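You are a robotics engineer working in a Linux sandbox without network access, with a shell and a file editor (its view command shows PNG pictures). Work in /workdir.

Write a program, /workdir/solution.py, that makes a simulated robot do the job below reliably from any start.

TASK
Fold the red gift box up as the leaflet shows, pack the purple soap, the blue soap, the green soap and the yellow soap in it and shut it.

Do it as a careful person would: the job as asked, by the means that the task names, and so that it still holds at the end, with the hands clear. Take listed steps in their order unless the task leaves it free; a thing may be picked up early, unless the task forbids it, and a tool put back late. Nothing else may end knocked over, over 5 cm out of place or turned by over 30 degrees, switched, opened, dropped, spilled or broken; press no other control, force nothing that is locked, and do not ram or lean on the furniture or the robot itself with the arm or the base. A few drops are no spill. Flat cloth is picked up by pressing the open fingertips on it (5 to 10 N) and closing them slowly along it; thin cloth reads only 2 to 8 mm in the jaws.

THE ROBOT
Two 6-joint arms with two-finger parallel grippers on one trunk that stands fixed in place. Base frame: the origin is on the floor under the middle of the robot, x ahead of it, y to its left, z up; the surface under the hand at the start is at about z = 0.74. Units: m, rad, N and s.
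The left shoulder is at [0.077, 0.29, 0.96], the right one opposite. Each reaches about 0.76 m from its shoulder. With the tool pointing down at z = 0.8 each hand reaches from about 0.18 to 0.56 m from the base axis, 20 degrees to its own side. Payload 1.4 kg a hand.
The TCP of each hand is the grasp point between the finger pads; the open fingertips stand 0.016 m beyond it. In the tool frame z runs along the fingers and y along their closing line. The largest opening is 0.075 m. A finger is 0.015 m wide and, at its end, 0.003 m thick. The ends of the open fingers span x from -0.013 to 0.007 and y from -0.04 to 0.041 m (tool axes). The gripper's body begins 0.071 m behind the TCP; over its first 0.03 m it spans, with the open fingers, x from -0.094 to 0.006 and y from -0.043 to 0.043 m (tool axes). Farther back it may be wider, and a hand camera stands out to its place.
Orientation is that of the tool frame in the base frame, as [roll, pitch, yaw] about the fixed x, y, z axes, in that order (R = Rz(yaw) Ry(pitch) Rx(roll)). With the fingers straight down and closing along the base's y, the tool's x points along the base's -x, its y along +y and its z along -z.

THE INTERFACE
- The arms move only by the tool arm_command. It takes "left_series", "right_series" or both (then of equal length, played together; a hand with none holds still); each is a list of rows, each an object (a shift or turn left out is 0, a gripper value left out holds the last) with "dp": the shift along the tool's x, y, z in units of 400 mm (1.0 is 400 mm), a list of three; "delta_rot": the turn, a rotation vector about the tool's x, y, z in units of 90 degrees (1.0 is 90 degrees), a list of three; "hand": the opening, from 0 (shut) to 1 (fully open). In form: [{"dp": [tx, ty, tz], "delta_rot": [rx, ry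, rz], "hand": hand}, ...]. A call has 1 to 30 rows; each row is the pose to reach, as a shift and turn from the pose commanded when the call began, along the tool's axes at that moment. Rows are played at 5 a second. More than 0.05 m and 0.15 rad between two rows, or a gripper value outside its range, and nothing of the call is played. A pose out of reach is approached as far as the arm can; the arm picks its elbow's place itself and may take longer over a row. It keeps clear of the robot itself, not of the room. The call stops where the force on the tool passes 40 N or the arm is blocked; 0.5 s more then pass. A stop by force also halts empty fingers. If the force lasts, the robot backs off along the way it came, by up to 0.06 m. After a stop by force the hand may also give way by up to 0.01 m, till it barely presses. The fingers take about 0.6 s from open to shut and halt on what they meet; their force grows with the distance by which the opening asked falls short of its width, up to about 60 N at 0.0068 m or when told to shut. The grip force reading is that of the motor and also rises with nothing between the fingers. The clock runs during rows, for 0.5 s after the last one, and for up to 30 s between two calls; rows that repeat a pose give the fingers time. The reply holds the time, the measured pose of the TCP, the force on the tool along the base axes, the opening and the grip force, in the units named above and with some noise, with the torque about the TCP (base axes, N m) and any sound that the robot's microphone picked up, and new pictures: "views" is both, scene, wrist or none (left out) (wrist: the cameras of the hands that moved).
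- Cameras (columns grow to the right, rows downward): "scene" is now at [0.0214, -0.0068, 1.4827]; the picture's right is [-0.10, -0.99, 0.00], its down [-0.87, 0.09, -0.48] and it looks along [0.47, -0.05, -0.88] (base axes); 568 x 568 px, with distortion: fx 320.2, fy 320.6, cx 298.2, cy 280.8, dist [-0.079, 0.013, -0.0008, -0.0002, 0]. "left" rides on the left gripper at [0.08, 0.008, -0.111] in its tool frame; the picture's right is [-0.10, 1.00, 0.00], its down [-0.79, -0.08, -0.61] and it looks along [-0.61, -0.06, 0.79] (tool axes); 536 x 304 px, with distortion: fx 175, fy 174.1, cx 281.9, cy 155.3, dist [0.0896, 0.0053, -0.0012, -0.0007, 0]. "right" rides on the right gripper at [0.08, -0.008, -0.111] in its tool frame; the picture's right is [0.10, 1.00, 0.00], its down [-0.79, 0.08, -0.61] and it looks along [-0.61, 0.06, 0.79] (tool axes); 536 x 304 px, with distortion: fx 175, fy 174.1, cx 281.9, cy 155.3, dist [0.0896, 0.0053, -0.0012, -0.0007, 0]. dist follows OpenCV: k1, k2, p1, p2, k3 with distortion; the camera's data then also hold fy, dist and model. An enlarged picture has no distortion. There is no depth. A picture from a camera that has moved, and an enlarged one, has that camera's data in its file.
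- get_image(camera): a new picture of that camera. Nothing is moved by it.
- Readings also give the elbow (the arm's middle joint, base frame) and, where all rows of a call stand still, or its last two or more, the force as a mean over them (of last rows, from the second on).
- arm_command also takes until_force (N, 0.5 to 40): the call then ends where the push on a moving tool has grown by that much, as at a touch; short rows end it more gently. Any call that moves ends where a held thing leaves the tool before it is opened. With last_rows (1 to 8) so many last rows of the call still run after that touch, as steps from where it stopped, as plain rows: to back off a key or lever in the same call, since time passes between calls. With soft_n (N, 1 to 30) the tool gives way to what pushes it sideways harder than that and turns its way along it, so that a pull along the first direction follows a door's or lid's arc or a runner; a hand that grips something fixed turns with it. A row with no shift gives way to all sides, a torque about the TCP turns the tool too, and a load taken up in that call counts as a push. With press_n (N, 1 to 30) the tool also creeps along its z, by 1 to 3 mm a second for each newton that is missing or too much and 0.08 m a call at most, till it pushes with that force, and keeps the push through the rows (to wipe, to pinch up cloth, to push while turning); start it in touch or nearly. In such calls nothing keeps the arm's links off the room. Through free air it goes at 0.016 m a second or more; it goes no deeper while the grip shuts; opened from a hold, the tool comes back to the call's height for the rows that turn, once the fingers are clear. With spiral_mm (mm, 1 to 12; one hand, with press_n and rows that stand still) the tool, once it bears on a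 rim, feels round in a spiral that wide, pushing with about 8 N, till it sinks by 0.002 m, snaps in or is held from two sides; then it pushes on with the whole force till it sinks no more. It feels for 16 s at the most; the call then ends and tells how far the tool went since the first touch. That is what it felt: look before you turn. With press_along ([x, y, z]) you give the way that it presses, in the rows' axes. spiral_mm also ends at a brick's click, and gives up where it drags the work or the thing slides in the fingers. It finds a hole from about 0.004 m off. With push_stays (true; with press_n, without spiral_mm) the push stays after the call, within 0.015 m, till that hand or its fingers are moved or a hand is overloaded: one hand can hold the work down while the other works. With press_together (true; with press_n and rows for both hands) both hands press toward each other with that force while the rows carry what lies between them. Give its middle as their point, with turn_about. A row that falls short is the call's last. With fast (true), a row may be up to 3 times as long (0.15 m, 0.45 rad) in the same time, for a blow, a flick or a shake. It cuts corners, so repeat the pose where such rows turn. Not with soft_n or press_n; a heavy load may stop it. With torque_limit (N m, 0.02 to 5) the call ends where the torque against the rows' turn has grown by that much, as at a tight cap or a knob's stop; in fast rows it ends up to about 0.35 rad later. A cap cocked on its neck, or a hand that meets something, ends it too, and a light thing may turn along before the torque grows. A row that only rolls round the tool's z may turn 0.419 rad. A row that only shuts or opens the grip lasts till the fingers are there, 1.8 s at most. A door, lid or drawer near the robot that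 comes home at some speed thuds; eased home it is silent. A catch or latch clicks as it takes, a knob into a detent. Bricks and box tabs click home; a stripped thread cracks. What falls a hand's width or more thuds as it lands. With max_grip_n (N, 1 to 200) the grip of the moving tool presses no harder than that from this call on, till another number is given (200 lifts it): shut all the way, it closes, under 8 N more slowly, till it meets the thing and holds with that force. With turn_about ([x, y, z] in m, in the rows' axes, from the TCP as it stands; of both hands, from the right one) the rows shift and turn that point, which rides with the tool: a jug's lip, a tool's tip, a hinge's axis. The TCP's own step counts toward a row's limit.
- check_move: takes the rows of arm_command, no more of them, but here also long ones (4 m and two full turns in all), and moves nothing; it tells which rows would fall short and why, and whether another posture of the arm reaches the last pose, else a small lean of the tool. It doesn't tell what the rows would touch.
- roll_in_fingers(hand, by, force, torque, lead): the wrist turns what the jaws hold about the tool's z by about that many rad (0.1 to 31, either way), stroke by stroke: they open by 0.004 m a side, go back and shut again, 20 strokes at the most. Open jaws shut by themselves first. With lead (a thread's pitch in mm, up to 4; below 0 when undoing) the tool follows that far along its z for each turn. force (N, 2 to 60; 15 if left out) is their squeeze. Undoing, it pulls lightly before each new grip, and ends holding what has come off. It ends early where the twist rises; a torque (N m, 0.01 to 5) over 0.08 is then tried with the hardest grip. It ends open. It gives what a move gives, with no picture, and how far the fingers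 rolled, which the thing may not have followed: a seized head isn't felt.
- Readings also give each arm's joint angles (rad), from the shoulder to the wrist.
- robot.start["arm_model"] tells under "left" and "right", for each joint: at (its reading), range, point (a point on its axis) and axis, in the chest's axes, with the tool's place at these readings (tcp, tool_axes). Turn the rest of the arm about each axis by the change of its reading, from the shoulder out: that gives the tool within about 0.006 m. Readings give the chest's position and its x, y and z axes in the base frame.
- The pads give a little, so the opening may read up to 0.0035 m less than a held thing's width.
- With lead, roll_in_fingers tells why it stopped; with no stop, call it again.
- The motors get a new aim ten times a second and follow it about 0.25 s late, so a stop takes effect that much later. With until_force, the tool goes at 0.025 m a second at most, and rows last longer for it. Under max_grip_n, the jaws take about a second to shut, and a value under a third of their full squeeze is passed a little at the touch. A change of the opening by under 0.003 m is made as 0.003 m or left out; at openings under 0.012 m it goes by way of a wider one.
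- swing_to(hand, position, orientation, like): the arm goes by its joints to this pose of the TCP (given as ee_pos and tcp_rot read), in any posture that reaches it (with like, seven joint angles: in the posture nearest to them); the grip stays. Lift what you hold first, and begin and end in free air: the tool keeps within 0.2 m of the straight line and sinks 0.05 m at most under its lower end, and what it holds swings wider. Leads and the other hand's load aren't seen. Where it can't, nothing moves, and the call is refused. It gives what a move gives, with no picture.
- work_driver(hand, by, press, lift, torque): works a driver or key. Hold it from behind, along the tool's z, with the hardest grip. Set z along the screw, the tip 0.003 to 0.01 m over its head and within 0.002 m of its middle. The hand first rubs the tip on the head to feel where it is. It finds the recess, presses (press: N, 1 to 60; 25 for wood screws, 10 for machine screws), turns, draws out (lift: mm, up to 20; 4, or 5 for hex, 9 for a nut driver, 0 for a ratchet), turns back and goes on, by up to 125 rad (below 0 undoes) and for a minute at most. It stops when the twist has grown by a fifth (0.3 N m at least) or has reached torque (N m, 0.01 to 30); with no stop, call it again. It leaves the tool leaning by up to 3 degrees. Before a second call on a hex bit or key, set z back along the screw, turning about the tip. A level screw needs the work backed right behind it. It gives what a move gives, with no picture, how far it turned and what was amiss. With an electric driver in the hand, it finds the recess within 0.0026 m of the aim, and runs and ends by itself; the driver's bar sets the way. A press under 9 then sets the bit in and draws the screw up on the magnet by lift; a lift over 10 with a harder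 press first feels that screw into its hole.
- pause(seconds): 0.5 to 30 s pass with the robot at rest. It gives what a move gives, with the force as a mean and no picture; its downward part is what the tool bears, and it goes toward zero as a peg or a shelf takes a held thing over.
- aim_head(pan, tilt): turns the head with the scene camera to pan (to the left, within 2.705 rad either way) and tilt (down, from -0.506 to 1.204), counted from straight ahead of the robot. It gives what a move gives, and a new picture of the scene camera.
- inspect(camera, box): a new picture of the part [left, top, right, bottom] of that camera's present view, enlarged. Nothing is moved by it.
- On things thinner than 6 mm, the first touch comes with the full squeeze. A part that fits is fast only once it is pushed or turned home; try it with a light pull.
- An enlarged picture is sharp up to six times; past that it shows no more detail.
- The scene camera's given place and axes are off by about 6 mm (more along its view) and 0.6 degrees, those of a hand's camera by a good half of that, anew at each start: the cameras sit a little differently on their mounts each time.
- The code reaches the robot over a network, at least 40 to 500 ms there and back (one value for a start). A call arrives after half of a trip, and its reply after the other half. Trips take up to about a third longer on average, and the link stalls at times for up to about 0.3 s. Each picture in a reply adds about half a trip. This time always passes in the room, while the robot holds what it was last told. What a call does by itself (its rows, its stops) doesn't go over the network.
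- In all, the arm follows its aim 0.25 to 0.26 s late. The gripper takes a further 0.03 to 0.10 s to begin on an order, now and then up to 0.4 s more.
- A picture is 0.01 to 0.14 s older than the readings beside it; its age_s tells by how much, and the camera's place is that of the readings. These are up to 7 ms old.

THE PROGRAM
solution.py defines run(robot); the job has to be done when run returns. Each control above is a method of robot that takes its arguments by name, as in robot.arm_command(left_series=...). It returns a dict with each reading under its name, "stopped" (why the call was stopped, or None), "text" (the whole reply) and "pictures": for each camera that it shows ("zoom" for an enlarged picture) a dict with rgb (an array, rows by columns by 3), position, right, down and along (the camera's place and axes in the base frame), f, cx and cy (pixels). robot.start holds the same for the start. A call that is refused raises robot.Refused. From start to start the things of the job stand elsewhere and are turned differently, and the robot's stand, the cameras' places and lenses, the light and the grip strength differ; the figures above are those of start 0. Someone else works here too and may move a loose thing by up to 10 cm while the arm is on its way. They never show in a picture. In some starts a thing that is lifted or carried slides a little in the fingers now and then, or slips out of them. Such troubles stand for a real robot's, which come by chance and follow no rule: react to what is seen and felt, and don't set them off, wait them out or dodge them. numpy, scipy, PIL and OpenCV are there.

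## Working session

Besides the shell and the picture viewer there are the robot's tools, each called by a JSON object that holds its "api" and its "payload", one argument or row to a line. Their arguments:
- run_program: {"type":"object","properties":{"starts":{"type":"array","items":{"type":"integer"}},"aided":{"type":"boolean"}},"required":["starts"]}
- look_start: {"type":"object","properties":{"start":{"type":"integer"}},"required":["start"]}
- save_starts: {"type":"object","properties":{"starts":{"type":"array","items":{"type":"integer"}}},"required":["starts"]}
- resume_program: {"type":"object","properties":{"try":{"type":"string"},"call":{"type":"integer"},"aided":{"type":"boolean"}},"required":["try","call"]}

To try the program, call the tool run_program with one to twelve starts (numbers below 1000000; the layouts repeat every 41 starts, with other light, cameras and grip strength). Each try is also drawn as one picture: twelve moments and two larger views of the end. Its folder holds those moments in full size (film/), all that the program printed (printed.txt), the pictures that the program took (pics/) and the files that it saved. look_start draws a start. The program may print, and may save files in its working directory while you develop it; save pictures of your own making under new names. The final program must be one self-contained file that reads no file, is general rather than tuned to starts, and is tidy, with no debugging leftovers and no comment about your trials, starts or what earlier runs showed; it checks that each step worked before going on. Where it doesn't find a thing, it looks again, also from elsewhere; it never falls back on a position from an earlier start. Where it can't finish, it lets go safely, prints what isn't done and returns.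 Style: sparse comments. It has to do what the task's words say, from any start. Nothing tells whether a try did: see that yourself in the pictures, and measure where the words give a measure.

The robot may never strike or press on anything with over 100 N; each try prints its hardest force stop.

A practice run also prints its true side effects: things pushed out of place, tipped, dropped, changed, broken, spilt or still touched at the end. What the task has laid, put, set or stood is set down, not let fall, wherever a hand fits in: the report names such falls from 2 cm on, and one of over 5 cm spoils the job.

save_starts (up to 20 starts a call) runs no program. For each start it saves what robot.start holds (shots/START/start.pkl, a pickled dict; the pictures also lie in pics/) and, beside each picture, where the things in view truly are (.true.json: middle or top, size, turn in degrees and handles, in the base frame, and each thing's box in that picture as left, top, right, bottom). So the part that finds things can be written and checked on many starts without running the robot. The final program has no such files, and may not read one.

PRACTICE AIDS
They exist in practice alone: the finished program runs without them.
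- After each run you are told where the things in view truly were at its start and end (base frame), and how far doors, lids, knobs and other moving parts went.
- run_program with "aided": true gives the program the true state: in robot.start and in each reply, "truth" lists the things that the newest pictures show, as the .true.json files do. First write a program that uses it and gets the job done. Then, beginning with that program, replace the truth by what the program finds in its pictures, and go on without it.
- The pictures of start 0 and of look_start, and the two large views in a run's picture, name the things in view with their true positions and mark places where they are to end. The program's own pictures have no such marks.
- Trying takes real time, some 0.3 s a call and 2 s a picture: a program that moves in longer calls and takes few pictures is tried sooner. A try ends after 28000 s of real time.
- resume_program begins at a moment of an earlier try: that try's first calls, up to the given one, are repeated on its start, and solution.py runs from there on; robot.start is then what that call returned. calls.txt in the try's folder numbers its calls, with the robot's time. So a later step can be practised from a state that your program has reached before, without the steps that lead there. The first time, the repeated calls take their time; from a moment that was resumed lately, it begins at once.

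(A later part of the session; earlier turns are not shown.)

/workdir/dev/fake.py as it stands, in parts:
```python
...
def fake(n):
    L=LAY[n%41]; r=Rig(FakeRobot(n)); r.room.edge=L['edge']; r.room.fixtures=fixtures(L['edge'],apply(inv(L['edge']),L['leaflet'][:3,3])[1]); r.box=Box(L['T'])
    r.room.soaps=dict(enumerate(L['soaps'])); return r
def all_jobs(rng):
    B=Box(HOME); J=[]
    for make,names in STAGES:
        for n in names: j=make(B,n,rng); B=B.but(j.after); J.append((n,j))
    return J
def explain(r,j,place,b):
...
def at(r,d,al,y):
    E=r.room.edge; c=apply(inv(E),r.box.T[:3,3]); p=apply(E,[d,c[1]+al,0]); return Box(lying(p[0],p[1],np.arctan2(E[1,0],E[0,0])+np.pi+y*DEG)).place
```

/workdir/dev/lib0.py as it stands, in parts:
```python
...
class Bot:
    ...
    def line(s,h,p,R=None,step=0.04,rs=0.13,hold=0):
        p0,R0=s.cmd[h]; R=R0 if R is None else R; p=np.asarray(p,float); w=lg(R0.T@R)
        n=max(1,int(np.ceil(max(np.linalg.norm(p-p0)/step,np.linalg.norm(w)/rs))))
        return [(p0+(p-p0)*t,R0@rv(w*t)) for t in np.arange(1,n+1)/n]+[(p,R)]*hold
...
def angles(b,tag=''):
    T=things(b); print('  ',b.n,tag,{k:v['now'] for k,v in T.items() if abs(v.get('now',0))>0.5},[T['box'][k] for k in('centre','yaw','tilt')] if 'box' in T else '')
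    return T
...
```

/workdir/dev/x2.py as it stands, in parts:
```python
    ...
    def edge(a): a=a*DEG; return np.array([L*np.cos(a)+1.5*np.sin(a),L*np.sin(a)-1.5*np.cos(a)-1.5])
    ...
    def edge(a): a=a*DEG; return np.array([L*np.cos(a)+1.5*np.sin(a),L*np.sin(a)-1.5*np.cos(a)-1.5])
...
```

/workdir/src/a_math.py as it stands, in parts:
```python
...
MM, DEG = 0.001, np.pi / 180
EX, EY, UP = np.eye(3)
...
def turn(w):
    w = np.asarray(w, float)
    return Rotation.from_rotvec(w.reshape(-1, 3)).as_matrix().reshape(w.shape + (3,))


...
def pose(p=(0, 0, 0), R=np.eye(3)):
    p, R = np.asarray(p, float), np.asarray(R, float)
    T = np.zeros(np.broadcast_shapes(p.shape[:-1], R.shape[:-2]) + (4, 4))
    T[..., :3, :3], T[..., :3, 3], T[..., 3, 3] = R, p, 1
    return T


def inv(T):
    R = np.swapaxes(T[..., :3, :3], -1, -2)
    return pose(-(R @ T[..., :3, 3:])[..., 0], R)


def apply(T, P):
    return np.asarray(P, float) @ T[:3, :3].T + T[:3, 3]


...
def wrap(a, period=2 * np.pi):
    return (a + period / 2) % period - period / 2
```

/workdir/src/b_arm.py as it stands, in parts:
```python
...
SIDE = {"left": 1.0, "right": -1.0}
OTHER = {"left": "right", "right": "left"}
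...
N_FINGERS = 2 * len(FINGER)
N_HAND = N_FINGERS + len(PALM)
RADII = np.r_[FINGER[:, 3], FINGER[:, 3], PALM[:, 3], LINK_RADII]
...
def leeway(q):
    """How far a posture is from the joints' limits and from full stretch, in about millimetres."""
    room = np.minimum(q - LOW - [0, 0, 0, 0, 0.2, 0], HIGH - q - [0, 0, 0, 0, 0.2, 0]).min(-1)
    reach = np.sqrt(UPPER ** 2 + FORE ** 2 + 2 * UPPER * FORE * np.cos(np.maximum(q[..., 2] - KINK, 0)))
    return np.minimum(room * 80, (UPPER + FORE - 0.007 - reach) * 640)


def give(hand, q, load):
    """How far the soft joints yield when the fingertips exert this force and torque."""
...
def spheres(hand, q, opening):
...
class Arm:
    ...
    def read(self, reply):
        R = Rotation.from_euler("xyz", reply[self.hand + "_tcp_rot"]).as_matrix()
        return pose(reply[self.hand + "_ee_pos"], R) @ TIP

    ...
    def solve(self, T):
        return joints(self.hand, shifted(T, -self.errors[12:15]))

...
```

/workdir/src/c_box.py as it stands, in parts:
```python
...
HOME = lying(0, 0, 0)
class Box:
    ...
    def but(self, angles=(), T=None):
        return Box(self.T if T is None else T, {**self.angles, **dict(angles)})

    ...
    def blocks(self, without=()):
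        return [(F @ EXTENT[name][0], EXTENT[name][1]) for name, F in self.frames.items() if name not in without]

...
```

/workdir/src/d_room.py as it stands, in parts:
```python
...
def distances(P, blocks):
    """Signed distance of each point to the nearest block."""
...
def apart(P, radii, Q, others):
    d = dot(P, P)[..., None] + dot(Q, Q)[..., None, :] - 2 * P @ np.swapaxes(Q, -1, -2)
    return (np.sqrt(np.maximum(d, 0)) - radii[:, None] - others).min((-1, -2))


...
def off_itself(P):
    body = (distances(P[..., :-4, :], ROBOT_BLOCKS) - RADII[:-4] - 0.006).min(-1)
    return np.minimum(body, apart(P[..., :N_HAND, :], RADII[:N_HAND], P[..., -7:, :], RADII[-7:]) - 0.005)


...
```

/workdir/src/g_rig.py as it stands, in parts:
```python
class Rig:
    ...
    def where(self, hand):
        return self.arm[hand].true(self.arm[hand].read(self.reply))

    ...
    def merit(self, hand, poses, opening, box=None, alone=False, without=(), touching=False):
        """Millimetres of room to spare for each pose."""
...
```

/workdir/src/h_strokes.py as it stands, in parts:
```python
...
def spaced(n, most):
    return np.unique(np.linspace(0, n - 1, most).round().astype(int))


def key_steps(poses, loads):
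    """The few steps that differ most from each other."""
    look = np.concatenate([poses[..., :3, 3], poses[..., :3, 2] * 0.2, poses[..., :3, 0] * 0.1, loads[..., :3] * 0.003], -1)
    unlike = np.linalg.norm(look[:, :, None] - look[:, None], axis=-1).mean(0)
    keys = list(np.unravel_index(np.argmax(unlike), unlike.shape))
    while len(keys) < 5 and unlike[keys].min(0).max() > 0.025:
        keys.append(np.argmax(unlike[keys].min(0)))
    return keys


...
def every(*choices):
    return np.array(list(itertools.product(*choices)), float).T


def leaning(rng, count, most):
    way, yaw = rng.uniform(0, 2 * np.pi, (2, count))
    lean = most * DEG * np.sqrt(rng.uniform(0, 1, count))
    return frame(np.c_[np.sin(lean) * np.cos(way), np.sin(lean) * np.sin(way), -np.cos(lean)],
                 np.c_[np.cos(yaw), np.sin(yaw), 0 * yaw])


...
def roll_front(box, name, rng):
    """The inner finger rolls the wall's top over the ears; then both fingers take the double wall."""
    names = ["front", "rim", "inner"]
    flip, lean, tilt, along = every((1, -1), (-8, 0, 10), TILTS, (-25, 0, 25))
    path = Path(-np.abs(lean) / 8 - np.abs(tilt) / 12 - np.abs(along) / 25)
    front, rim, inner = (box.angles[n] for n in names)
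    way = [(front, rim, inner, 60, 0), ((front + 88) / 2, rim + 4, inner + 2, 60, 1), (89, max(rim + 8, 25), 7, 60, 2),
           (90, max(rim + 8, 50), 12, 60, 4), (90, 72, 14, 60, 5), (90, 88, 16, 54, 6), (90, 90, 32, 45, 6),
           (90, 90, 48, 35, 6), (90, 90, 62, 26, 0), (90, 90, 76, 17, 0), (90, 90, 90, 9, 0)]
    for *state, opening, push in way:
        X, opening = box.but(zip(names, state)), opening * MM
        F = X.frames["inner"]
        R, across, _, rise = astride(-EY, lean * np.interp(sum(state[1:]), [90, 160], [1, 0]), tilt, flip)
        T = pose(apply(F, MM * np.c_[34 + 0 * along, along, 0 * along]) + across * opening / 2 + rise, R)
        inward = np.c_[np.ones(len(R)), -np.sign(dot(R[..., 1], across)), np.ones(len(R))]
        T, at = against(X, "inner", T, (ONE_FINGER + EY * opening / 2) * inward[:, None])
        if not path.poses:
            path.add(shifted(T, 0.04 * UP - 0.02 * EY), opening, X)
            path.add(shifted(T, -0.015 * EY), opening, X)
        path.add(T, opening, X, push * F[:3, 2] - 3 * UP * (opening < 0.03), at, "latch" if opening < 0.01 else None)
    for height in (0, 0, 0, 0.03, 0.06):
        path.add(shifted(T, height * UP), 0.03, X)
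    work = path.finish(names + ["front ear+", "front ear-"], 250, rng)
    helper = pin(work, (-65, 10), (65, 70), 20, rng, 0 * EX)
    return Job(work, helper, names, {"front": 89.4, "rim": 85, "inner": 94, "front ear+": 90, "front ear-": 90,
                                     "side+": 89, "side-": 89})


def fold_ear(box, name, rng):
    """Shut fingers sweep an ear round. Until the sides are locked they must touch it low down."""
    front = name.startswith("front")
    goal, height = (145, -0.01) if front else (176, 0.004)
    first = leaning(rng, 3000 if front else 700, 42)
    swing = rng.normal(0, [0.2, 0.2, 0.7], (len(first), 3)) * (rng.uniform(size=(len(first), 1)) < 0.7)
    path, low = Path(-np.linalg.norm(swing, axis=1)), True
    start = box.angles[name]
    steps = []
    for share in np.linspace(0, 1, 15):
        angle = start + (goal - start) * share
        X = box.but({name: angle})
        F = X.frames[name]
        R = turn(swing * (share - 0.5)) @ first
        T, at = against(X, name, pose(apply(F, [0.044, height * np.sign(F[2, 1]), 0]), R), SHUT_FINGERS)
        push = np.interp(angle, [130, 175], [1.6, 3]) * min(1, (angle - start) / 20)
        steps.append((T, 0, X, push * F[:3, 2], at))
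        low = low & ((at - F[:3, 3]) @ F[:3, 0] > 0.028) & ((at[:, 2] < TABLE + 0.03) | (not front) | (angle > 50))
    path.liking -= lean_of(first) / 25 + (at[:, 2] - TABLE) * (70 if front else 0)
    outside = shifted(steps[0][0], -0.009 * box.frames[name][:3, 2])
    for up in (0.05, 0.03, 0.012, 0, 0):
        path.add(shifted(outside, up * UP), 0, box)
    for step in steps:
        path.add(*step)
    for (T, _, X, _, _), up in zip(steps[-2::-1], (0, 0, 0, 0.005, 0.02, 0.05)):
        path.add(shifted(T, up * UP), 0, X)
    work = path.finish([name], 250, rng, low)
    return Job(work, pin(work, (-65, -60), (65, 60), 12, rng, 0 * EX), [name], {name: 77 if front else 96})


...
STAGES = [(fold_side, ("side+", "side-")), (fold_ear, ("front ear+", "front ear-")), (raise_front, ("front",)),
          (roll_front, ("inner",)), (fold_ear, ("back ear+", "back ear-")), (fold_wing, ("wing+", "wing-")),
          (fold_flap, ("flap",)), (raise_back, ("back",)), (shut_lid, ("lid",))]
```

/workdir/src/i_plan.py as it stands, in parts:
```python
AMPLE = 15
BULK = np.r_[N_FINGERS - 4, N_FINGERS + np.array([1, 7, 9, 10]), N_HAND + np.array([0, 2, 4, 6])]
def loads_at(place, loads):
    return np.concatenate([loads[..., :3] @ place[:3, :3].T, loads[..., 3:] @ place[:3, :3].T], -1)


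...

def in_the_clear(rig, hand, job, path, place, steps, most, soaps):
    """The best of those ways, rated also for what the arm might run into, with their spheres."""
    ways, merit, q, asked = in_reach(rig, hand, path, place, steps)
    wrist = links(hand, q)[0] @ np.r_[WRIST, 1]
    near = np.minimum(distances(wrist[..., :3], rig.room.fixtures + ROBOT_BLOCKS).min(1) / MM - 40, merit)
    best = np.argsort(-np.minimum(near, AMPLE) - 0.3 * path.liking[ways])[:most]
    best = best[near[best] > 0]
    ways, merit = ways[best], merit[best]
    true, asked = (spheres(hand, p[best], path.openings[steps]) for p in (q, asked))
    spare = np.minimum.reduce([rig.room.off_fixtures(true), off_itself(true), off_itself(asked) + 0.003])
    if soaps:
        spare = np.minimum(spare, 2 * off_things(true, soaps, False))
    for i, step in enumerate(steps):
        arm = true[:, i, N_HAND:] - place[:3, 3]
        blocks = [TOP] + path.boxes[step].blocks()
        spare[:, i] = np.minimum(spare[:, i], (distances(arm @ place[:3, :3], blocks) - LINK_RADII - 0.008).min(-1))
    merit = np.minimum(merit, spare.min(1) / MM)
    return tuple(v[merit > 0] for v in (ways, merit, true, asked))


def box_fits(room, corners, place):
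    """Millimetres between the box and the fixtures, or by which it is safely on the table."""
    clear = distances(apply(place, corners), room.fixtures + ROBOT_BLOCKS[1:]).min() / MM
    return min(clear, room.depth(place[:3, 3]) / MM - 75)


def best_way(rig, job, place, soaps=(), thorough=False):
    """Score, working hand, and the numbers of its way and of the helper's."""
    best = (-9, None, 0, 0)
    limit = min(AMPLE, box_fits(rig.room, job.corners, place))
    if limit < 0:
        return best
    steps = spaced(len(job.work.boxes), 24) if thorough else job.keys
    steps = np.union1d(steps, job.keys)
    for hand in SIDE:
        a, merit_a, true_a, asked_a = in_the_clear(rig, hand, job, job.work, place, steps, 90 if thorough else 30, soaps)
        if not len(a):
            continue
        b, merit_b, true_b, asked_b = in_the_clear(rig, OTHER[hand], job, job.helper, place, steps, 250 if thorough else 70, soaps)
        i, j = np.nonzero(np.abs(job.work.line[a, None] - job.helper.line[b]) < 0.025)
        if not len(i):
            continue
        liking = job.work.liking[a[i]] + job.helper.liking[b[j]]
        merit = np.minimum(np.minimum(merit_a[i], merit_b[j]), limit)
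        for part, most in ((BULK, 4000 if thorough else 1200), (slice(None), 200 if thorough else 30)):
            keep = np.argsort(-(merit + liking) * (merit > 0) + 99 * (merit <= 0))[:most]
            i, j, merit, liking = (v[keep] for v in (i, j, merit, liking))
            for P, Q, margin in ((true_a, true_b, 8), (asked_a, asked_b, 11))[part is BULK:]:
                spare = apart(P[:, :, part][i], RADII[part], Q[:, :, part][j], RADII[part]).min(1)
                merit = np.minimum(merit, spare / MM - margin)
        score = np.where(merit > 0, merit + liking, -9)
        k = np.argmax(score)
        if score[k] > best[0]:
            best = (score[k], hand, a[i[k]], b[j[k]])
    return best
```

```bash
cd /workdir; cat > dev/t24.py <<'EOF'
exec(open('/workdir/dev/fake.py').read())
def grips(skews,leans):
    flip,skew,tilt,lean=every((0,180),skews,np.arange(-70,71,7),leans)
    R=turn((flip+skew)[:,None]*DEG*UP)@turn(lean[:,None]*DEG*EX)@turn(tilt[:,None]*DEG*EY)@np.diag([-1.,1,-1])
    return pose(UP*(-0.006+0.007*np.abs(np.sin(tilt*DEG))+0.036*np.abs(np.sin(lean*DEG)))[:,None],R),tilt
out=[]
for s in range(41):
    r=fake(s); line=[]
    for i,S in r.room.soaps.items():
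        res=[]
        for sk,le in(((0,),(0,)),((0,),(-10,0,10)),((-25,0,25),(0,)),((90,),(0,))):
            G,tilt=grips(sk,le); m=np.array([r.merit(h,S@G,0.07,alone=True,without=[i],touching=True) for h in SIDE])
            ok=(m>2).any(0); res.append('%2.0f'%np.abs(tilt[ok]).min() if ok.any() else '--')
        line.append('(%.2f %5.2f) '%tuple(S[:2,3])+' '.join(res))
    print('%2d'%s,' | '.join(line))
EOF
python dev/t24.py
```

```text
 0 (0.55  0.16)  7  0  0  7 | (0.40  0.14)  0  0  0  0 | (0.34  0.05)  0  0  0  0 | (0.55  0.07)  7  0  7 14
 1 (0.66  0.17) 49 35 35 35 | (0.59 -0.00) 42 28 35 35 | (0.47  0.07)  0  0  0  0 | (0.55  0.13) 14  7 14  0
 2 (0.66  0.25) 28 28 28 -- | (0.52  0.20)  0  0  0  0 | (0.70  0.11) 49 42 42 -- | (0.62 -0.03) -- 49 42 --
 3 (0.43  0.14)  0  0  0  0 | (0.59  0.20) 14 14 14  0 | (0.65 -0.00) -- 42 42 42 | (0.75  0.16) -- -- -- --
 4 (0.49  0.23)  0  0  0  0 | (0.69  0.13) -- -- -- 42 | (0.41  0.12)  0  0  0  0 | (0.55  0.05) 21 14 14  7
 5 (0.48  0.02)  7  0  0  0 | (0.62  0.14) 28 21 28 -- | (0.57 -0.07) 14  0 14 21 | (0.64 -0.17) 35 21 28 35
 6 (0.53  0.06) 14  7 14  0 | (0.56  0.26)  7  7  7  0 | (0.43  0.07)  0  0  0  0 | (0.33  0.11)  0  0  0  0
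 7 (0.43  0.14)  0  0  0  0 | (0.51  0.21)  0  0  0  0 | (0.60 -0.01) 35 28 35 -- | (0.67  0.15) -- -- 49 35
 8 (0.64  0.17) -- -- -- 28 | (0.52 -0.01) 14  0 14  7 | (0.61 -0.17) -- 21 21 -- | (0.50  0.11)  0  0  0  0
 9 (0.44 -0.00)  0  0  0  0 | (0.51  0.05)  7  0  7  0 | (0.56 -0.10)  7  0  7 14 | (0.63  0.06) -- 35 35 42
10 (0.50  0.12)  0  0  0  0 | (0.72  0.18) -- -- 49 -- | (0.55  0.05) 28  0 21 21 | (0.62 -0.04) 42 35 35 --
11 (0.52  0.05) 28  0  0 14 | (0.46  0.12)  0  0  0  0 | (0.66 -0.04) 42 42 42 -- | (0.65  0.12) 42 35 35 42
12 (0.27  0.34)  0  0  0  0 | (0.40  0.47)  0  0  0  0 | (0.56  0.56) --  0 28 21 | (0.31  0.48)  0  0  0  0
13 (0.39  0.11)  0  0  0  0 | (0.57  0.24)  0  0  0  7 | (0.48  0.05)  7  0  7  0 | (0.54  0.11) 14  7  7  0
14 (0.39 -0.02)  0  0  0  0 | (0.59  0.05) 35  7 28 28 | (0.58 -0.19) 14 14 14  0 | (0.48 -0.05)  7  0  7  0
15 (0.47  0.11)  0  0  0  0 | (0.63  0.15) 28 21 28 28 | (0.72  0.04) -- -- -- -- | (0.75  0.23) -- -- -- --
16 (0.50 -0.03) 14  0  0  7 | (0.55  0.11)  7  0  7 14 | (0.71 -0.16) -- -- 49 -- | (0.62 -0.06) -- -- 42 35
17 (0.49  0.09)  0  0  0  0 | (0.45  0.20)  0  0  0  0 | (0.63  0.14) 28 28 28 49 | (0.56  0.22)  0  0  0  7
18 (0.48  0.04)  7  0  7  0 | (0.57  0.18) 14  7  0 14 | (0.57 -0.14) 14 14 14  7 | (0.66 -0.03) -- -- -- --
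19 (0.32  0.07)  0  0  0  0 | (0.37  0.21)  0  0  0  0 | (0.43  0.12)  0  0  0  0 | (0.59  0.08) 28 21 21 21
20 (0.74 -0.05) -- -- -- -- | (0.54  0.16)  7  0  0  7 | (0.57  0.03) 35 28 28 21 | (0.64  0.13) -- -- -- 28
21 (0.60  0.08) 35 21 28 28 | (0.39  0.22)  0  0  0  0 | (0.34  0.12)  0  0  0  0 | (0.44  0.12)  0  0  0  0
22 (0.39  0.08)  0  0  0  0 | (0.56  0.13) 14 14 14  0 | (0.47  0.03)  0  0  0  0 | (0.59 -0.06) 28 28 28 42
23 (0.65  0.09) 42 35 35 -- | (0.69  0.31) -- 42 42 42 | (0.52  0.19)  0  0  0  0 | (0.53  0.33)  0  0  0  0
24 (0.55 -0.17)  0  0  0  7 | (0.65  0.07) -- -- -- 35 | (0.45  0.07)  0  0  0  0 | (0.51 -0.05)  7  0  7  0
25 (0.47  0.14)  0  0  0  0 | (0.53  0.24)  0  0  0  0 | (0.63 -0.03) -- -- -- -- | (0.66  0.23) 42 28 28 35
26 (0.29  0.46)  0  0  0  0 | (0.40  0.47)  0  0  0  0 | (0.40  0.57)  0  0  0  0 | (0.53  0.49)  7  7  7  0
27 (0.60 -0.04) 42 21 35 -- | (0.62  0.10) 42 28 28 35 | (0.51  0.15)  0  0  0  0 | (0.41  0.18)  0  0  0  0
28 (0.41  0.12)  0  0  0  0 | (0.50  0.09)  0  0  0  0 | (0.60 -0.07) 28 28 28 42 | (0.61  0.15) --  0 14 21
29 (0.44  0.05)  0  0  0  0 | (0.38  0.23)  0  0  0  0 | (0.55  0.22)  7  0  0  7 | (0.69  0.05) -- 49 49 --
30 (0.45  0.11)  0  0  0  0 | (0.58  0.22)  0  0  0 14 | (0.51  0.01) 21  0  0  7 | (0.62 -0.01) 42 35 42 42
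31 (0.58  0.08) 21 14 21 21 | (0.64  0.20) 35 21 28 35 | (0.71 -0.01) -- -- -- -- | (0.63  0.04) 49 42 49 35
32 (0.45  0.02)  0  0  0  0 | (0.70  0.06) 49 49 49 -- | (0.54 -0.09)  0  0  0 14 | (0.64 -0.20) 28 21 28 28
33 (0.53  0.18)  0  0  0  0 | (0.57  0.27)  7  0  7  7 | (0.64  0.02) 42 35 35 -- | (0.74  0.13) -- -- -- --
34 (0.60  0.01) 35 28 35 35 | (0.59  0.12) 21 14 21 21 | (0.69 -0.04) -- 49 49 -- | (0.75  0.08) -- -- -- --
35 (0.43  0.12)  0  0  0  0 | (0.48  0.20)  0  0  0  0 | (0.59  0.26)  0  0  0 14 | (0.51  0.07)  7  7  7  0
36 (0.54  0.05) 21  7 14 14 | (0.71 -0.02) -- -- -- -- | (0.57 -0.06) 28 14 21 28 | (0.65  0.12) 42 35 35 --
37 (0.45  0.01)  0  0  0  0 | (0.64  0.12) 49 35 35 35 | (0.55 -0.10) 14  7  0 14 | (0.57  0.07) 21 21 21 42
38 (0.47  0.09)  0  0  0  0 | (0.55 -0.02) -- 14 21 28 | (0.46  0.23)  0  0  0  0 | (0.54  0.16)  0  0  0  7
39 (0.39  0.54)  0  0  0  0 | (0.29  0.35)  0  0  0  0 | (0.48  0.60)  0  0  0 14 | (0.48  0.43)  0  0  0  0
40 (0.52 -0.01) 14  0 14 14 | (0.52  0.13)  0  0  0  7 | (0.57 -0.10) --  0 14 14 | (0.67  0.06) -- -- -- 42
```

```bash
cd /workdir; python - <<'EOF'
p='/workdir/src/i_plan.py'; s=open(p).read()
a=s.index('def best_way'); s=s[:a]+'''def best_pair(liking, merit, arms, i, j, rounds):
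    """Of the pairs of ways i and j, the best once the room between the arms is counted in."""
    (true_a, asked_a), (true_b, asked_b) = arms
    merit = np.minimum(merit, apart(asked_a[:, :, BULK][i], RADII[BULK], asked_b[:, :, BULK][j], RADII[BULK]).min(1) / MM - 11)
    order = np.argsort(-(merit + liking))
    order, best = order[merit[order] > 0], (-9, 0)
    for k in np.array_split(order[:20 * rounds], rounds):
        if not len(k) or merit[k[0]] + liking[k[0]] < best[0] + 1:
            break
        for P, Q, margin in ((true_a, true_b, 8), (asked_a, asked_b, 5)):
            merit[k] = np.minimum(merit[k], apart(P[i[k]], RADII, Q[j[k]], RADII).min(1) / MM - margin)
        best = max(best, max(zip(np.where(merit[k] > 0, merit[k] + liking[k], -9), k)))
    return best


def best_way(rig, job, place, soaps=(), thorough=False):
    """Score, working hand, and the numbers of its way and of the helper's."""
    best = (-9, None, 0, 0)
    limit = min(AMPLE, box_fits(rig.room, job.corners, place))
    steps = np.union1d(spaced(len(job.work.boxes), 24), job.keys) if thorough else job.keys
    care = 3 if thorough else 1
    for hand in SIDE if limit > 0 else ():
        a, merit_a, *arm_a = in_the_clear(rig, hand, job.work, place, steps, 30 * care, soaps)
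        if not len(a) or (np.minimum(merit_a, limit) + job.work.liking[a]).max() < best[0]:
            continue
        b, merit_b, *arm_b = in_the_clear(rig, OTHER[hand], job.helper, place, steps, 80 * care, soaps)
        i, j = np.nonzero(np.abs(job.work.line[a, None] - job.helper.line[b]) < 0.025)
        liking = job.work.liking[a[i]] + job.helper.liking[b[j]]
        merit = np.minimum(np.minimum(merit_a[i], merit_b[j]), limit)
        keep = np.argsort(-(merit + liking))[:900 * care]
        i, j = i[keep], j[keep]
        score, k = best_pair(liking[keep], merit[keep], (arm_a, arm_b), i, j, 4 * care ** 2)
        if score > best[0]:
            best = (score, hand, a[i[k]], b[j[k]])
    return best


def places_around(room, box, turnable):
    """Places for the box on a grid over the table, and what it costs to get there."""
    start = apply(inv(room.edge), box.T[:3, 3])
    square = np.arctan2(-room.edge[1, 0], -room.edge[0, 0])
    square += np.pi * (abs(wrap(box.yaw - square)) > np.pi / 2)
    yaws = square + np.arange(-45, 46, 11.25) * DEG if turnable else [box.yaw]
    depth, along, yaw = every(np.arange(0.095, 0.31, 0.025), start[1] + np.arange(-8, 9) * 0.045, yaws)
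    places = pose(apply(room.edge, np.c_[depth, along, 0 * depth]) * [1, 1, 0], turn(yaw[:, None] * UP))
    cost = np.hypot(depth - start[0], along - start[1]) / 0.06 + np.abs(wrap(yaw - box.yaw)) / 0.5
    near = np.linalg.norm(places[:, :2, 3] - [0.25, 0], axis=1) < 0.48
    return places[near], cost[near]


def find_place(rig, jobs, box, soaps=(), allowed=None):
    """The place that suits the next job, and as many as can be of those after it."""
    places, cost = places_around(rig.room, box, can_turn(box))
    value = np.full(len(places), -99.0)
    for k in np.argsort(cost):
        if cost[k] > 10 + 3 * min(len(jobs) - 1, 3) - value.max():
            break
        if allowed and not allowed(places[k]):
            continue
        score = best_way(rig, jobs[0], places[k], soaps)[0]
        value[k] = min(score, 10) - cost[k] - 20 * (score < 0)
        for job in jobs[1:4] if score > 4 and value[k] + 9 > value.max() else ():
            if best_way(rig, job, places[k], soaps)[0] < GOOD + 1:
                break
            value[k] += 3
    best = (-99, None)
    for k in np.argsort(-value)[:12]:
        if value[k] < max(best[0], -25):
            break
        quick, sure = (min(best_way(rig, jobs[0], places[k], soaps, thorough)[0], 10) for thorough in (False, True))
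        if sure > 0 and value[k] + sure - quick > best[0]:
            best = (value[k] + sure - quick, places[k])
    return best[1]


def can_turn(box):
    return max(box.angles["side+"], box.angles["side-"]) > 55
'''
s=s.replace('def in_the_clear(rig, hand, job, path,','def in_the_clear(rig, hand, path,').replace('AMPLE = 15','AMPLE, GOOD = 15, 5')
open(p,'w').write(s)
p='/workdir/src/h_strokes.py'; s=open(p).read()
s=s.replace('first = leaning(rng, 3000 if front else 700, 42)','first = leaning(rng, 12000 if front else 900, 50)').replace('while len(keys) < 5 and','while len(keys) < 6 and')
open(p,'w').write(s)
EOF
cat > dev/t25.py <<'EOF'
exec(open('/workdir/dev/fake.py').read())
import time
J=all_jobs(np.random.default_rng(0)); short=lambda n:n.replace('front ear','fe').replace('back ear','be')
print([len(j.work.poses) for n,j in J])
for s in map(int,sys.argv[1:]):
    r=fake(s); t=time.time(); B=r.box; E=r.room.edge; c=apply(inv(E),B.T[:3,3]); out=[]; todo=list(J); plan=[]
    while todo:
        if todo[0][0][-1]=='+' and len(todo)>1 and todo[1][0][-1]=='-' and best_way(r,todo[0][1],B.place,thorough=True)[0]<GOOD and best_way(r,todo[1][1],B.place,thorough=True)[0]>=GOOD: todo[:2]=todo[1::-1]
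        n,j=todo[0]; b=best_way(r,j,B.place,thorough=True)
        if b[0]<GOOD:
            P=find_place(r,[j for n,j in todo],B)
            if P is not None:
                B=B.but(T=P@HOME); p=apply(inv(E),B.T[:3,3]); out.append('[%.0f %.0f %.0f]'%(p[0]*1e3,(p[1]-c[1])*1e3,wrap(B.yaw-np.arctan2(E[1,0],E[0,0])-np.pi)/DEG)); b=best_way(r,j,B.place,thorough=True)
        out.append('%s%s%.0f'%(short(n),(b[1] or '?')[0].upper(),b[0])); plan.append((n,B.place,b)); B=B.but(j.after); todo.pop(0)
    pickle.dump(plan,open(f'/tmp/plan{s}.pkl','wb'))
    print(s,' '.join(out),'%.0fs'%(time.time()-t),flush=True)
EOF
export OMP_NUM_THREADS=1 OPENBLAS_NUM_THREADS=1; (python dev/t25.py 3 16 25 0 26 & python dev/t25.py 4 17 1 29 14; wait)
```

```text
[144, 144, 172, 168, 144, 120, 219, 212, 135, 135, 114, 94, 40]
3 [145 0 3] side+L11 side-R11 fe+L12 fe-L11 frontL12 innerL13 be-R9 [170 225 0] be+R12 wing+L13 wing-R11 flapR13 backR13 [170 225 11] lidR0 14s
[144, 144, 172, 168, 144, 120, 219, 212, 135, 135, 114, 94, 40]
4 side-R11 [170 45 0] side+L12 fe+L12 fe-L11 frontL12 innerL13 [170 315 0] be+R12 be-R13 wing+L13 wing-R10 flapR13 [170 270 11] backR13 [170 270 22] lidR4 18s
16 [145 90 -33] side+L12 side-R8 fe+L8 [95 180 11] fe-L11 frontL13 innerL14 be-R13 [170 225 0] be+R12 wing+L9 wing-R8 flapR7 backR7 [170 225 11] lidR6 14s
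17 [120 90 -23] side+L9 side-R8 fe+L12 [120 90 0] fe-L12 frontL12 innerL12 be+R12 be-R13 [220 315 -22] wing+L12 wing-R9 flapR14 [195 315 -11] backR10 lidR8 20s
25 [145 45 11] side+L13 side-R11 fe+L12 fe-L12 frontL14 innerL14 be-R13 [120 225 11] be+R13 wing+L13 wing-R10 flapR13 [145 180 11] backR11 [145 180 22] lidR3 12s
1 side+L6 [145 -0 11] side-R13 fe+L12 fe-L12 frontL13 innerL14 be-R13 [120 225 11] be+R13 wing+L12 wing-R10 flapR13 backR13 [120 225 22] lidR4 14s
0 [120 90 -35] side+L12 side-R11 fe+L12 [120 90 -34] fe-L3 frontL13 innerL14 be-R13 [145 135 0] be+R14 wing+R11 wing-R10 flapR14 backR11 lidR14 12s
26 side-L11 [145 0 -22] side+L10 fe+L12 [145 0 0] fe-L11 frontL14 innerL15 be+R12 be-R13 wing-R9 [145 0 11] wing+L12 flapR14 backR12 lidR12 7s
29 [170 45 -1] side+R11 [120 90 -11] side-R11 fe+L12 fe-L12 frontL12 innerL12 be+R12 be-R13 [195 315 -11] wing+R10 wing-R9 flapR14 backR12 lidR11 11s
14 side-R11 [145 45 0] side+L10 fe+L12 [120 180 11] fe-L11 frontL13 innerL14 be+R5 be-R13 [145 270 0] wing+L10 wing-R11 flapR8 backR11 [145 270 11] lidR3 12s
```

```bash
cd /workdir; cat > dev/t23.py <<'EOF'
exec(open('/workdir/dev/fake.py').read())
J=dict(all_jobs(np.random.default_rng(0))); j=J['lid']; print(j.keys)
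for s,n,d,al,y in((3,'lid',.17,.225,11),(3,'lid',.17,.225,22),(3,'lid',.14,.2,22),(25,'lid',.145,.18,22)):
    r=fake(s); P=at(r,d,al,y); print(s,n,d,al,y); b=best_way(r,j,P); explain(r,j,P,b); print('  thorough',best_way(r,j,P,thorough=True))
    for hand,path,w in(('right',j.work,b[2]),('left',j.helper,b[3])):
        q=r.arm[hand].solve(P@path.poses[w]); qa=q+give(hand,q,loads_at(P,path.loads[w])); print(leeway(qa).round()); print((off_itself(spheres(hand,qa,path.openings))*1e3).round())
EOF
python dev/t23.py
```

```text
[ 0  2  8 15 20 22 28 29 33]
3 lid 0.17 0.225 11
   W r lik -1.4 spare 82 lee 15/15 fix 81 self 37/37 z [-0.34 -0.7  -0.63] x [ 0.9 -0.3 -0.2] p [ 0. 68.] q [ 0.24  0.49  2.86 -1.2   1.3   1.17]
   H l lik -1.6 spare 45 lee 17/17 fix 228 self 135/135 z [-0.39  0.58 -0.72] x [-0.4  0.6  0.7] p [  0. -94.] q [0.   1.19 0.96 0.99 0.8  1.53]
   score 10.2 fit 65 arms 50/46
  thorough (np.float64(-0.16973769931770555), 'right', np.int64(39), np.int64(210))
[15. 24. 27. 30. 38. 40. 43. 46. 51. 55. 58. 62. 62. 63. 63. 63. 63. 63. 63. 63. 63. 63. 64. 65. 65. 66. 66. 66. 67. 67. 67. 65. 66. 67.]
[ 40.  37.  42.  48.  64.  75.  84.  92. 101. 110. 117. 122. 124. 128. 127. 127. 127. 127. 127. 128. 130. 130. 134. 136. 140. 143. 143. 143. 140. 137. 137. 150. 145. 149.]
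[19. 25. 30. 30. 30. 30. 30. 30. 30. 30. 30. 30. 30. 30. 23. 17. 39. 37. 35. 33. 31. 31. 31. 31. 31. 31. 33. 37. 39. 39. 39. 39. 39. 39.]
[137. 145. 148. 148. 148. 147. 147. 147. 146. 147. 147. 147. 147. 147. 143. 135. 164. 166. 168. 169. 170. 170. 170. 170. 170. 170. 168. 165. 161. 161. 161. 161. 161. 161.]
3 lid 0.17 0.225 22
   W r lik -1.4 spare 82 lee 34/34 fix 38 self 77/77 z [-0.34 -0.7  -0.63] x [ 0.9 -0.3 -0.2] p [ 0. 68.] q [ 0.05  0.5   2.63 -0.88  0.99  0.92]
   H l lik -0.7 spare 48 lee 17/17 fix 235 self 130/130 z [-0.18  0.51 -0.84] x [0.  0.9 0.5] p [  0. -95.] q [0.03 1.13 0.96 1.07 1.   1.24]
   score 12.8 fit 49 arms 45/41
  thorough (np.float64(5.656135988313183), 'right', np.int64(39), np.int64(94))
[34. 39. 44. 45. 49. 51. 53. 56. 60. 63. 66. 68. 70. 75. 75. 75. 75. 75. 75. 75. 76. 76. 80. 82. 83. 83. 83. 83. 83. 84. 84. 83. 84. 85.]
[ 77.  82.  86.  90. 102. 111. 114. 116. 121. 126. 130. 133. 135. 137. 137. 137. 137. 137. 137. 138. 139. 139. 141. 142. 145. 147. 147. 147. 144. 142. 142. 154. 151. 156.]
[18. 23. 26. 26. 26. 26. 26. 26. 26. 26. 26. 26. 26. 26. 22. 17. 34. 36. 38. 40. 41. 41. 41. 41. 41. 41. 39. 35. 32. 32. 32. 32. 32. 32.]
[132. 139. 143. 143. 142. 141. 140. 140. 140. 141. 141. 141. 141. 140. 138. 130. 152. 153. 154. 155. 155. 155. 155. 155. 155. 155. 154. 152. 149. 149. 149. 149. 149. 149.]
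3 lid 0.14 0.2 22
   W r lik -1.4 spare 82 lee 21/21 fix 62 self 38/38 z [-0.34 -0.7  -0.63] x [ 0.9 -0.3 -0.2] p [ 0. 68.] q [ 0.08  0.46  2.79 -1.    1.01  0.94]
   H l lik -0.2 spare 52 lee 19/19 fix 247 self 121/121 z [-0.04  0.54 -0.84] x [-0.   0.8  0.5] p [  0. -95.] q [0.03 1.12 0.99 1.21 1.02 1.21]
   score 13.4 fit 65 arms 41/35
  thorough (np.float64(5.591602251881808), 'right', np.int64(39), np.int64(8))
[21. 26. 32. 34. 37. 38. 41. 44. 48. 51. 54. 56. 58. 62. 63. 63. 63. 63. 63. 63. 63. 63. 69. 76. 79. 79. 80. 80. 80. 80. 80. 79. 80. 81.]
[ 38.  50.  52.  56.  70.  73.  75.  78.  83.  87.  91.  95.  96.  99.  98.  98.  98.  98.  98.  99. 100. 100. 103. 104. 107. 108. 108. 108. 105. 103. 103. 115. 112. 119.]
[20. 25. 28. 28. 28. 28. 28. 28. 28. 28. 28. 28. 28. 28. 24. 19. 36. 39. 40. 42. 43. 43. 43. 43. 43. 43. 41. 38. 35. 35. 35. 35. 35. 35.]
[123. 130. 133. 133. 132. 132. 132. 132. 131. 132. 132. 132. 132. 132. 128. 121. 142. 143. 144. 145. 146. 146. 146. 146. 146. 146. 144. 142. 138. 138. 138. 138. 138. 138.]
25 lid 0.145 0.18 22
   W r lik -1.4 spare 82 lee 25/25 fix 58 self 39/39 z [-0.34 -0.7  -0.63] x [ 0.9 -0.3 -0.2] p [ 0. 68.] q [ 0.34  0.5   2.74 -1.08  1.22  1.12]
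   H l lik -0.3 spare 49 lee 23/23 fix 234 self 122/122 z [-0.07  0.5  -0.86] x [-0.1  0.9  0.5] p [  0. -95.] q [-0.1   1.07  1.06  1.21  1.08  1.17]
   score 12.8 fit 70 arms 34/27
  thorough (np.float64(2.533356693979458), 'right', np.int64(39), np.int64(8))
[25. 33. 35. 38. 45. 48. 51. 55. 59. 63. 66. 66. 66. 67. 68. 68. 68. 68. 68. 67. 67. 67. 68. 70. 70. 71. 71. 71. 72. 72. 72. 70. 71. 72.]
[ 39.  51.  54.  59.  72.  75.  77.  79.  84.  88.  92.  96.  97. 100.  99.  99.  99.  99.  99. 100. 101. 101. 104. 105. 108. 110. 109. 109. 107. 105. 105. 116. 113. 120.]
[25. 30. 34. 34. 34. 34. 34. 34. 34. 34. 34. 34. 34. 34. 29. 23. 48. 51. 53. 51. 50. 50. 50. 50. 50. 50. 52. 50. 46. 46. 46. 46. 46. 46.]
[124. 131. 134. 134. 134. 133. 133. 133. 132. 133. 133. 133. 133. 133. 130. 122. 149. 150. 151. 152. 152. 152. 152. 152. 152. 152. 151. 148. 145. 145. 145. 145. 145. 145.]
```

```bash
cd /workdir; cat > dev/t23.py <<'EOF'
exec(open('/workdir/dev/fake.py').read())
J=dict(all_jobs(np.random.default_rng(0))); j=J['lid']; print(j.keys)
for s,n,d,al,y in((3,'lid',.17,.225,22),(25,'lid',.145,.18,22),(26,'lid',.145,0,11)):
    r=fake(s); P=at(r,d,al,y); print(s,n,d,al,y); b=best_way(r,j,P); 
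    for hand,path,w in(('right',j.work,b[2]),):
        q=r.arm[hand].solve(P@path.poses[w]); S=spheres(hand,q,path.openings)
        D=np.array([distances(S[i],B.but(T=P@HOME).blocks())-RADII for i,B in enumerate(path.boxes)])*1e3
        print(D[:,N_HAND:].min(1).round(),D[:,N_HAND:].argmin(1)); print(D[:,N_FINGERS:N_HAND].min(1).round(),D[:,N_FINGERS:N_HAND].argmin(1)); print(D[:,:N_FINGERS].min(1).round())
        print([(round(B.angles['back']),round(B.angles['lid'])) for B in path.boxes[:12]])
EOF
python dev/t23.py; grep -n "MARK\|[0-9] \[" runs/06[45]_start26/printed.txt | head -60
```

```text
[ 0  2  8 15 20 22 28 29 33]
3 lid 0.17 0.225 22
[ 92.  57.  26.  16.  37.  75. 117. 147. 160. 155. 150. 146. 142. 141. 141. 141. 141. 141. 141. 141. 141. 141. 140. 138. 137. 137. 137. 137. 137. 137. 137. 137. 149. 190.] [0 0 0 0 0 0 0 0 2 2 2 2 2 2 2 2 2 2 2 2 2 2 2 2 2 2 2 2 2 2 2 2 2 2]
[ 36.  20.   3.  -6.  18.  45.  67.  80.  82.  78.  73.  68.  65.  64.  63.  63.  63.  63.  63.  63.  63.  63.  62.  60.  59.  58.  57.  57.  57.  57.  57.  57.  71. 111.] [2 2 2 2 2 2 2 2 2 1 1 0 0 0 0 0 0 0 0 0 0 0 0 0 0 0 0 0 0 0 0 0 0 0]
[42. 27. 10.  1.  2.  2.  2.  2.  2.  2.  2.  2.  1.  1.  1.  1.  1.  1.  1.  1.  1.  1.  1.  1.  1.  1.  1.  1.  1.  1.  1.  1. 11. 34.]
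[(32, 22), (32, 22), (32, 22), (32, 22), (44, 26), (55, 30), (67, 34), (78, 38), (90, 42), (90, 49), (90, 53), (90, 56)]
25 lid 0.145 0.18 22
[ 87.  53.  23.  12.  33.  70. 111. 143. 158. 155. 150. 146. 142. 141. 141. 141. 141. 141. 141. 141. 141. 141. 140. 138. 137. 137. 137. 137. 137. 137. 137. 137. 149. 190.] [0 0 0 0 0 0 0 0 1 2 2 2 2 2 2 2 2 2 2 2 2 2 2 2 2 2 2 2 2 2 2 2 2 2]
[ 36.  20.   3.  -6.  18.  45.  67.  80.  82.  78.  73.  68.  65.  64.  63.  63.  63.  63.  63.  63.  63.  63.  62.  60.  59.  58.  57.  57.  57.  57.  57.  57.  71. 111.] [2 2 2 2 2 2 2 2 2 1 1 0 0 0 0 0 0 0 0 0 0 0 0 0 0 0 0 0 0 0 0 0 0 0]
[42. 27. 10.  1.  2.  2.  2.  2.  2.  2.  2.  2.  1.  1.  1.  1.  1.  1.  1.  1.  1.  1.  1.  1.  1.  1.  1.  1.  1.  1.  1.  1. 11. 34.]
[(32, 22), (32, 22), (32, 22), (32, 22), (44, 26), (55, 30), (67, 34), (78, 38), (90, 42), (90, 49), (90, 53), (90, 56)]
26 lid 0.145 0 11
[ 95.  59.  27.  15.  43.  84. 124. 149. 159. 155. 150. 146. 142. 141. 141. 141. 141. 141. 141. 141. 141. 141. 140. 139. 138. 137. 137. 137. 137. 137. 137. 137. 149. 190.] [0 0 0 0 0 0 0 0 1 2 2 2 2 2 2 2 2 2 2 2 2 2 2 2 2 2 2 2 2 2 2 2 2 2]
[ 38.  21.   4.  -6.  19.  47.  69.  82.  84.  80.  75.  71.  67.  66.  66.  66.  66.  66.  66.  66.  66.  66.  64.  62.  61.  60.  60.  60.  60.  60.  60.  60.  73. 114.] [2 2 2 2 2 2 2 2 2 1 1 0 0 0 0 0 0 0 0 0 0 0 0 0 0 0 0 0 0 0 0 0 0 0]
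[43. 28. 11.  1.  2.  2.  2.  2.  2.  2.  1.  1.  1.  1.  1.  1.  1.  1.  1.  1.  1.  1.  1.  1.  1.  1.  1.  1.  1.  1.  1.  1. 11. 34.]
[(32, 22), (32, 22), (32, 22), (32, 22), (44, 26), (55, 30), (67, 34), (78, 38), (90, 42), (90, 49), (90, 53), (90, 56)]
runs/064_start26/printed.txt:1:     510 [26, 41, 77, 95, 98] [[0.343, 0.029, 0.741], 173.0, 0]
runs/064_start26/printed.txt:4:     516 [27, 50, 77, 95, 98] [[0.344, 0.032, 0.743], 173.0, 1]
runs/064_start26/printed.txt:6:     518 [42, 62, 77, 95, 98] [[0.344, 0.032, 0.741], 173.0, 0]
runs/064_start26/printed.txt:8:     520 [61, 64, 77, 95, 98] [[0.344, 0.035, 0.741], 173.0, 0]
runs/064_start26/printed.txt:10:     522 [81, 54, 77, 85, 85] [[0.343, 0.042, 0.741], 172.0, 0]
runs/064_start26/printed.txt:11:MARK ajar 522
runs/064_start26/printed.txt:12:     524 [82, 54, 77, 85, 85] [[0.342, 0.061, 0.741], 172.0, 0]
runs/064_start26/printed.txt:14:     526 [82, 53, 77, 85, 85] [[0.344, 0.082, 0.741], 172.0, 0]
runs/064_start26/printed.txt:16:     528 [82, 53, 77, 85, 85] [[0.349, 0.107, 0.741], 173.0, 0]
runs/064_start26/printed.txt:18:     530 [61, 59, 77, 85, 86] [[0.363, 0.17, 0.741], 172.0, 0]
runs/064_start26/printed.txt:20:     532 [58, 62, 77, 85, 86] [[0.377, 0.244, 0.741], 171.0, 0]
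runs/064_start26/printed.txt:22:     534 [54, 59, 77, 85, 86] [[0.399, 0.338, 0.741], 170.0, 0]
runs/065_start26/printed.txt:1:     510 [26, 41, 77, 95, 98] [[0.343, 0.029, 0.741], 173.0, 0]
runs/065_start26/printed.txt:3:     516 [90, 44, 77, 95, 98] [[0.343, 0.033, 0.743], 174.0, 1]
runs/065_start26/printed.txt:5:     518 [90, 44, 77, 95, 98] [[0.344, 0.039, 0.742], 173.0, 0]
runs/065_start26/printed.txt:7:     520 [91, 45, 77, 95, 98] [[0.344, 0.047, 0.764], 173.0, 15]
runs/065_start26/printed.txt:9:     522 [92, 45, 77, 95, 98] [[0.344, 0.053, 0.776], 172.0, 23]
runs/065_start26/printed.txt:11:     524 [92, 45, 77, 95, 98] [[0.341, 0.061, 0.752], 171.0, 7]
runs/065_start26/printed.txt:12:MARK ajar 524
runs/065_start26/printed.txt:13:     526 [59, 49, 77, 94, 98] [[0.344, 0.093, 0.741], 174.0, 0]
runs/065_start26/printed.txt:15:     528 [59, 49, 77, 94, 98] [[0.345, 0.096, 0.741], 174.0, 0]
runs/065_start26/printed.txt:17:     530 [58, 49, 77, 94, 98] [[0.345, 0.102, 0.741], 174.0, 0]
runs/065_start26/printed.txt:19:     532 [58, 50, 77, 94, 98] [[0.346, 0.109, 0.741], 174.0, 0]
runs/065_start26/printed.txt:21:     534 [58, 50, 77, 94, 98] [[0.347, 0.115, 0.741], 174.0, 0]
runs/065_start26/printed.txt:23:     536 [58, 50, 77, 94, 98] [[0.348, 0.123, 0.741], 174.0, 0]
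runs/065_start26/printed.txt:25:     538 [57, 53, 77, 94, 98] [[0.348, 0.125, 0.741], 174.0, 0]
runs/065_start26/printed.txt:26:     540 [51, 48, 77, 94, 98] [[0.348, 0.125, 0.741], 174.0, 0]
runs/065_start26/printed.txt:27:MARK tucked 540
runs/065_start26/printed.txt:28:     542 [51, 48, 77, 94, 98] [[0.348, 0.125, 0.741], 174.0, 0]
runs/065_start26/printed.txt:29:     544 [51, 48, 77, 94, 98] [[0.348, 0.125, 0.741], 174.0, 0]
runs/065_start26/printed.txt:30:     546 [51, 48, 77, 94, 98] [[0.348, 0.125, 0.741], 174.0, 0]
```

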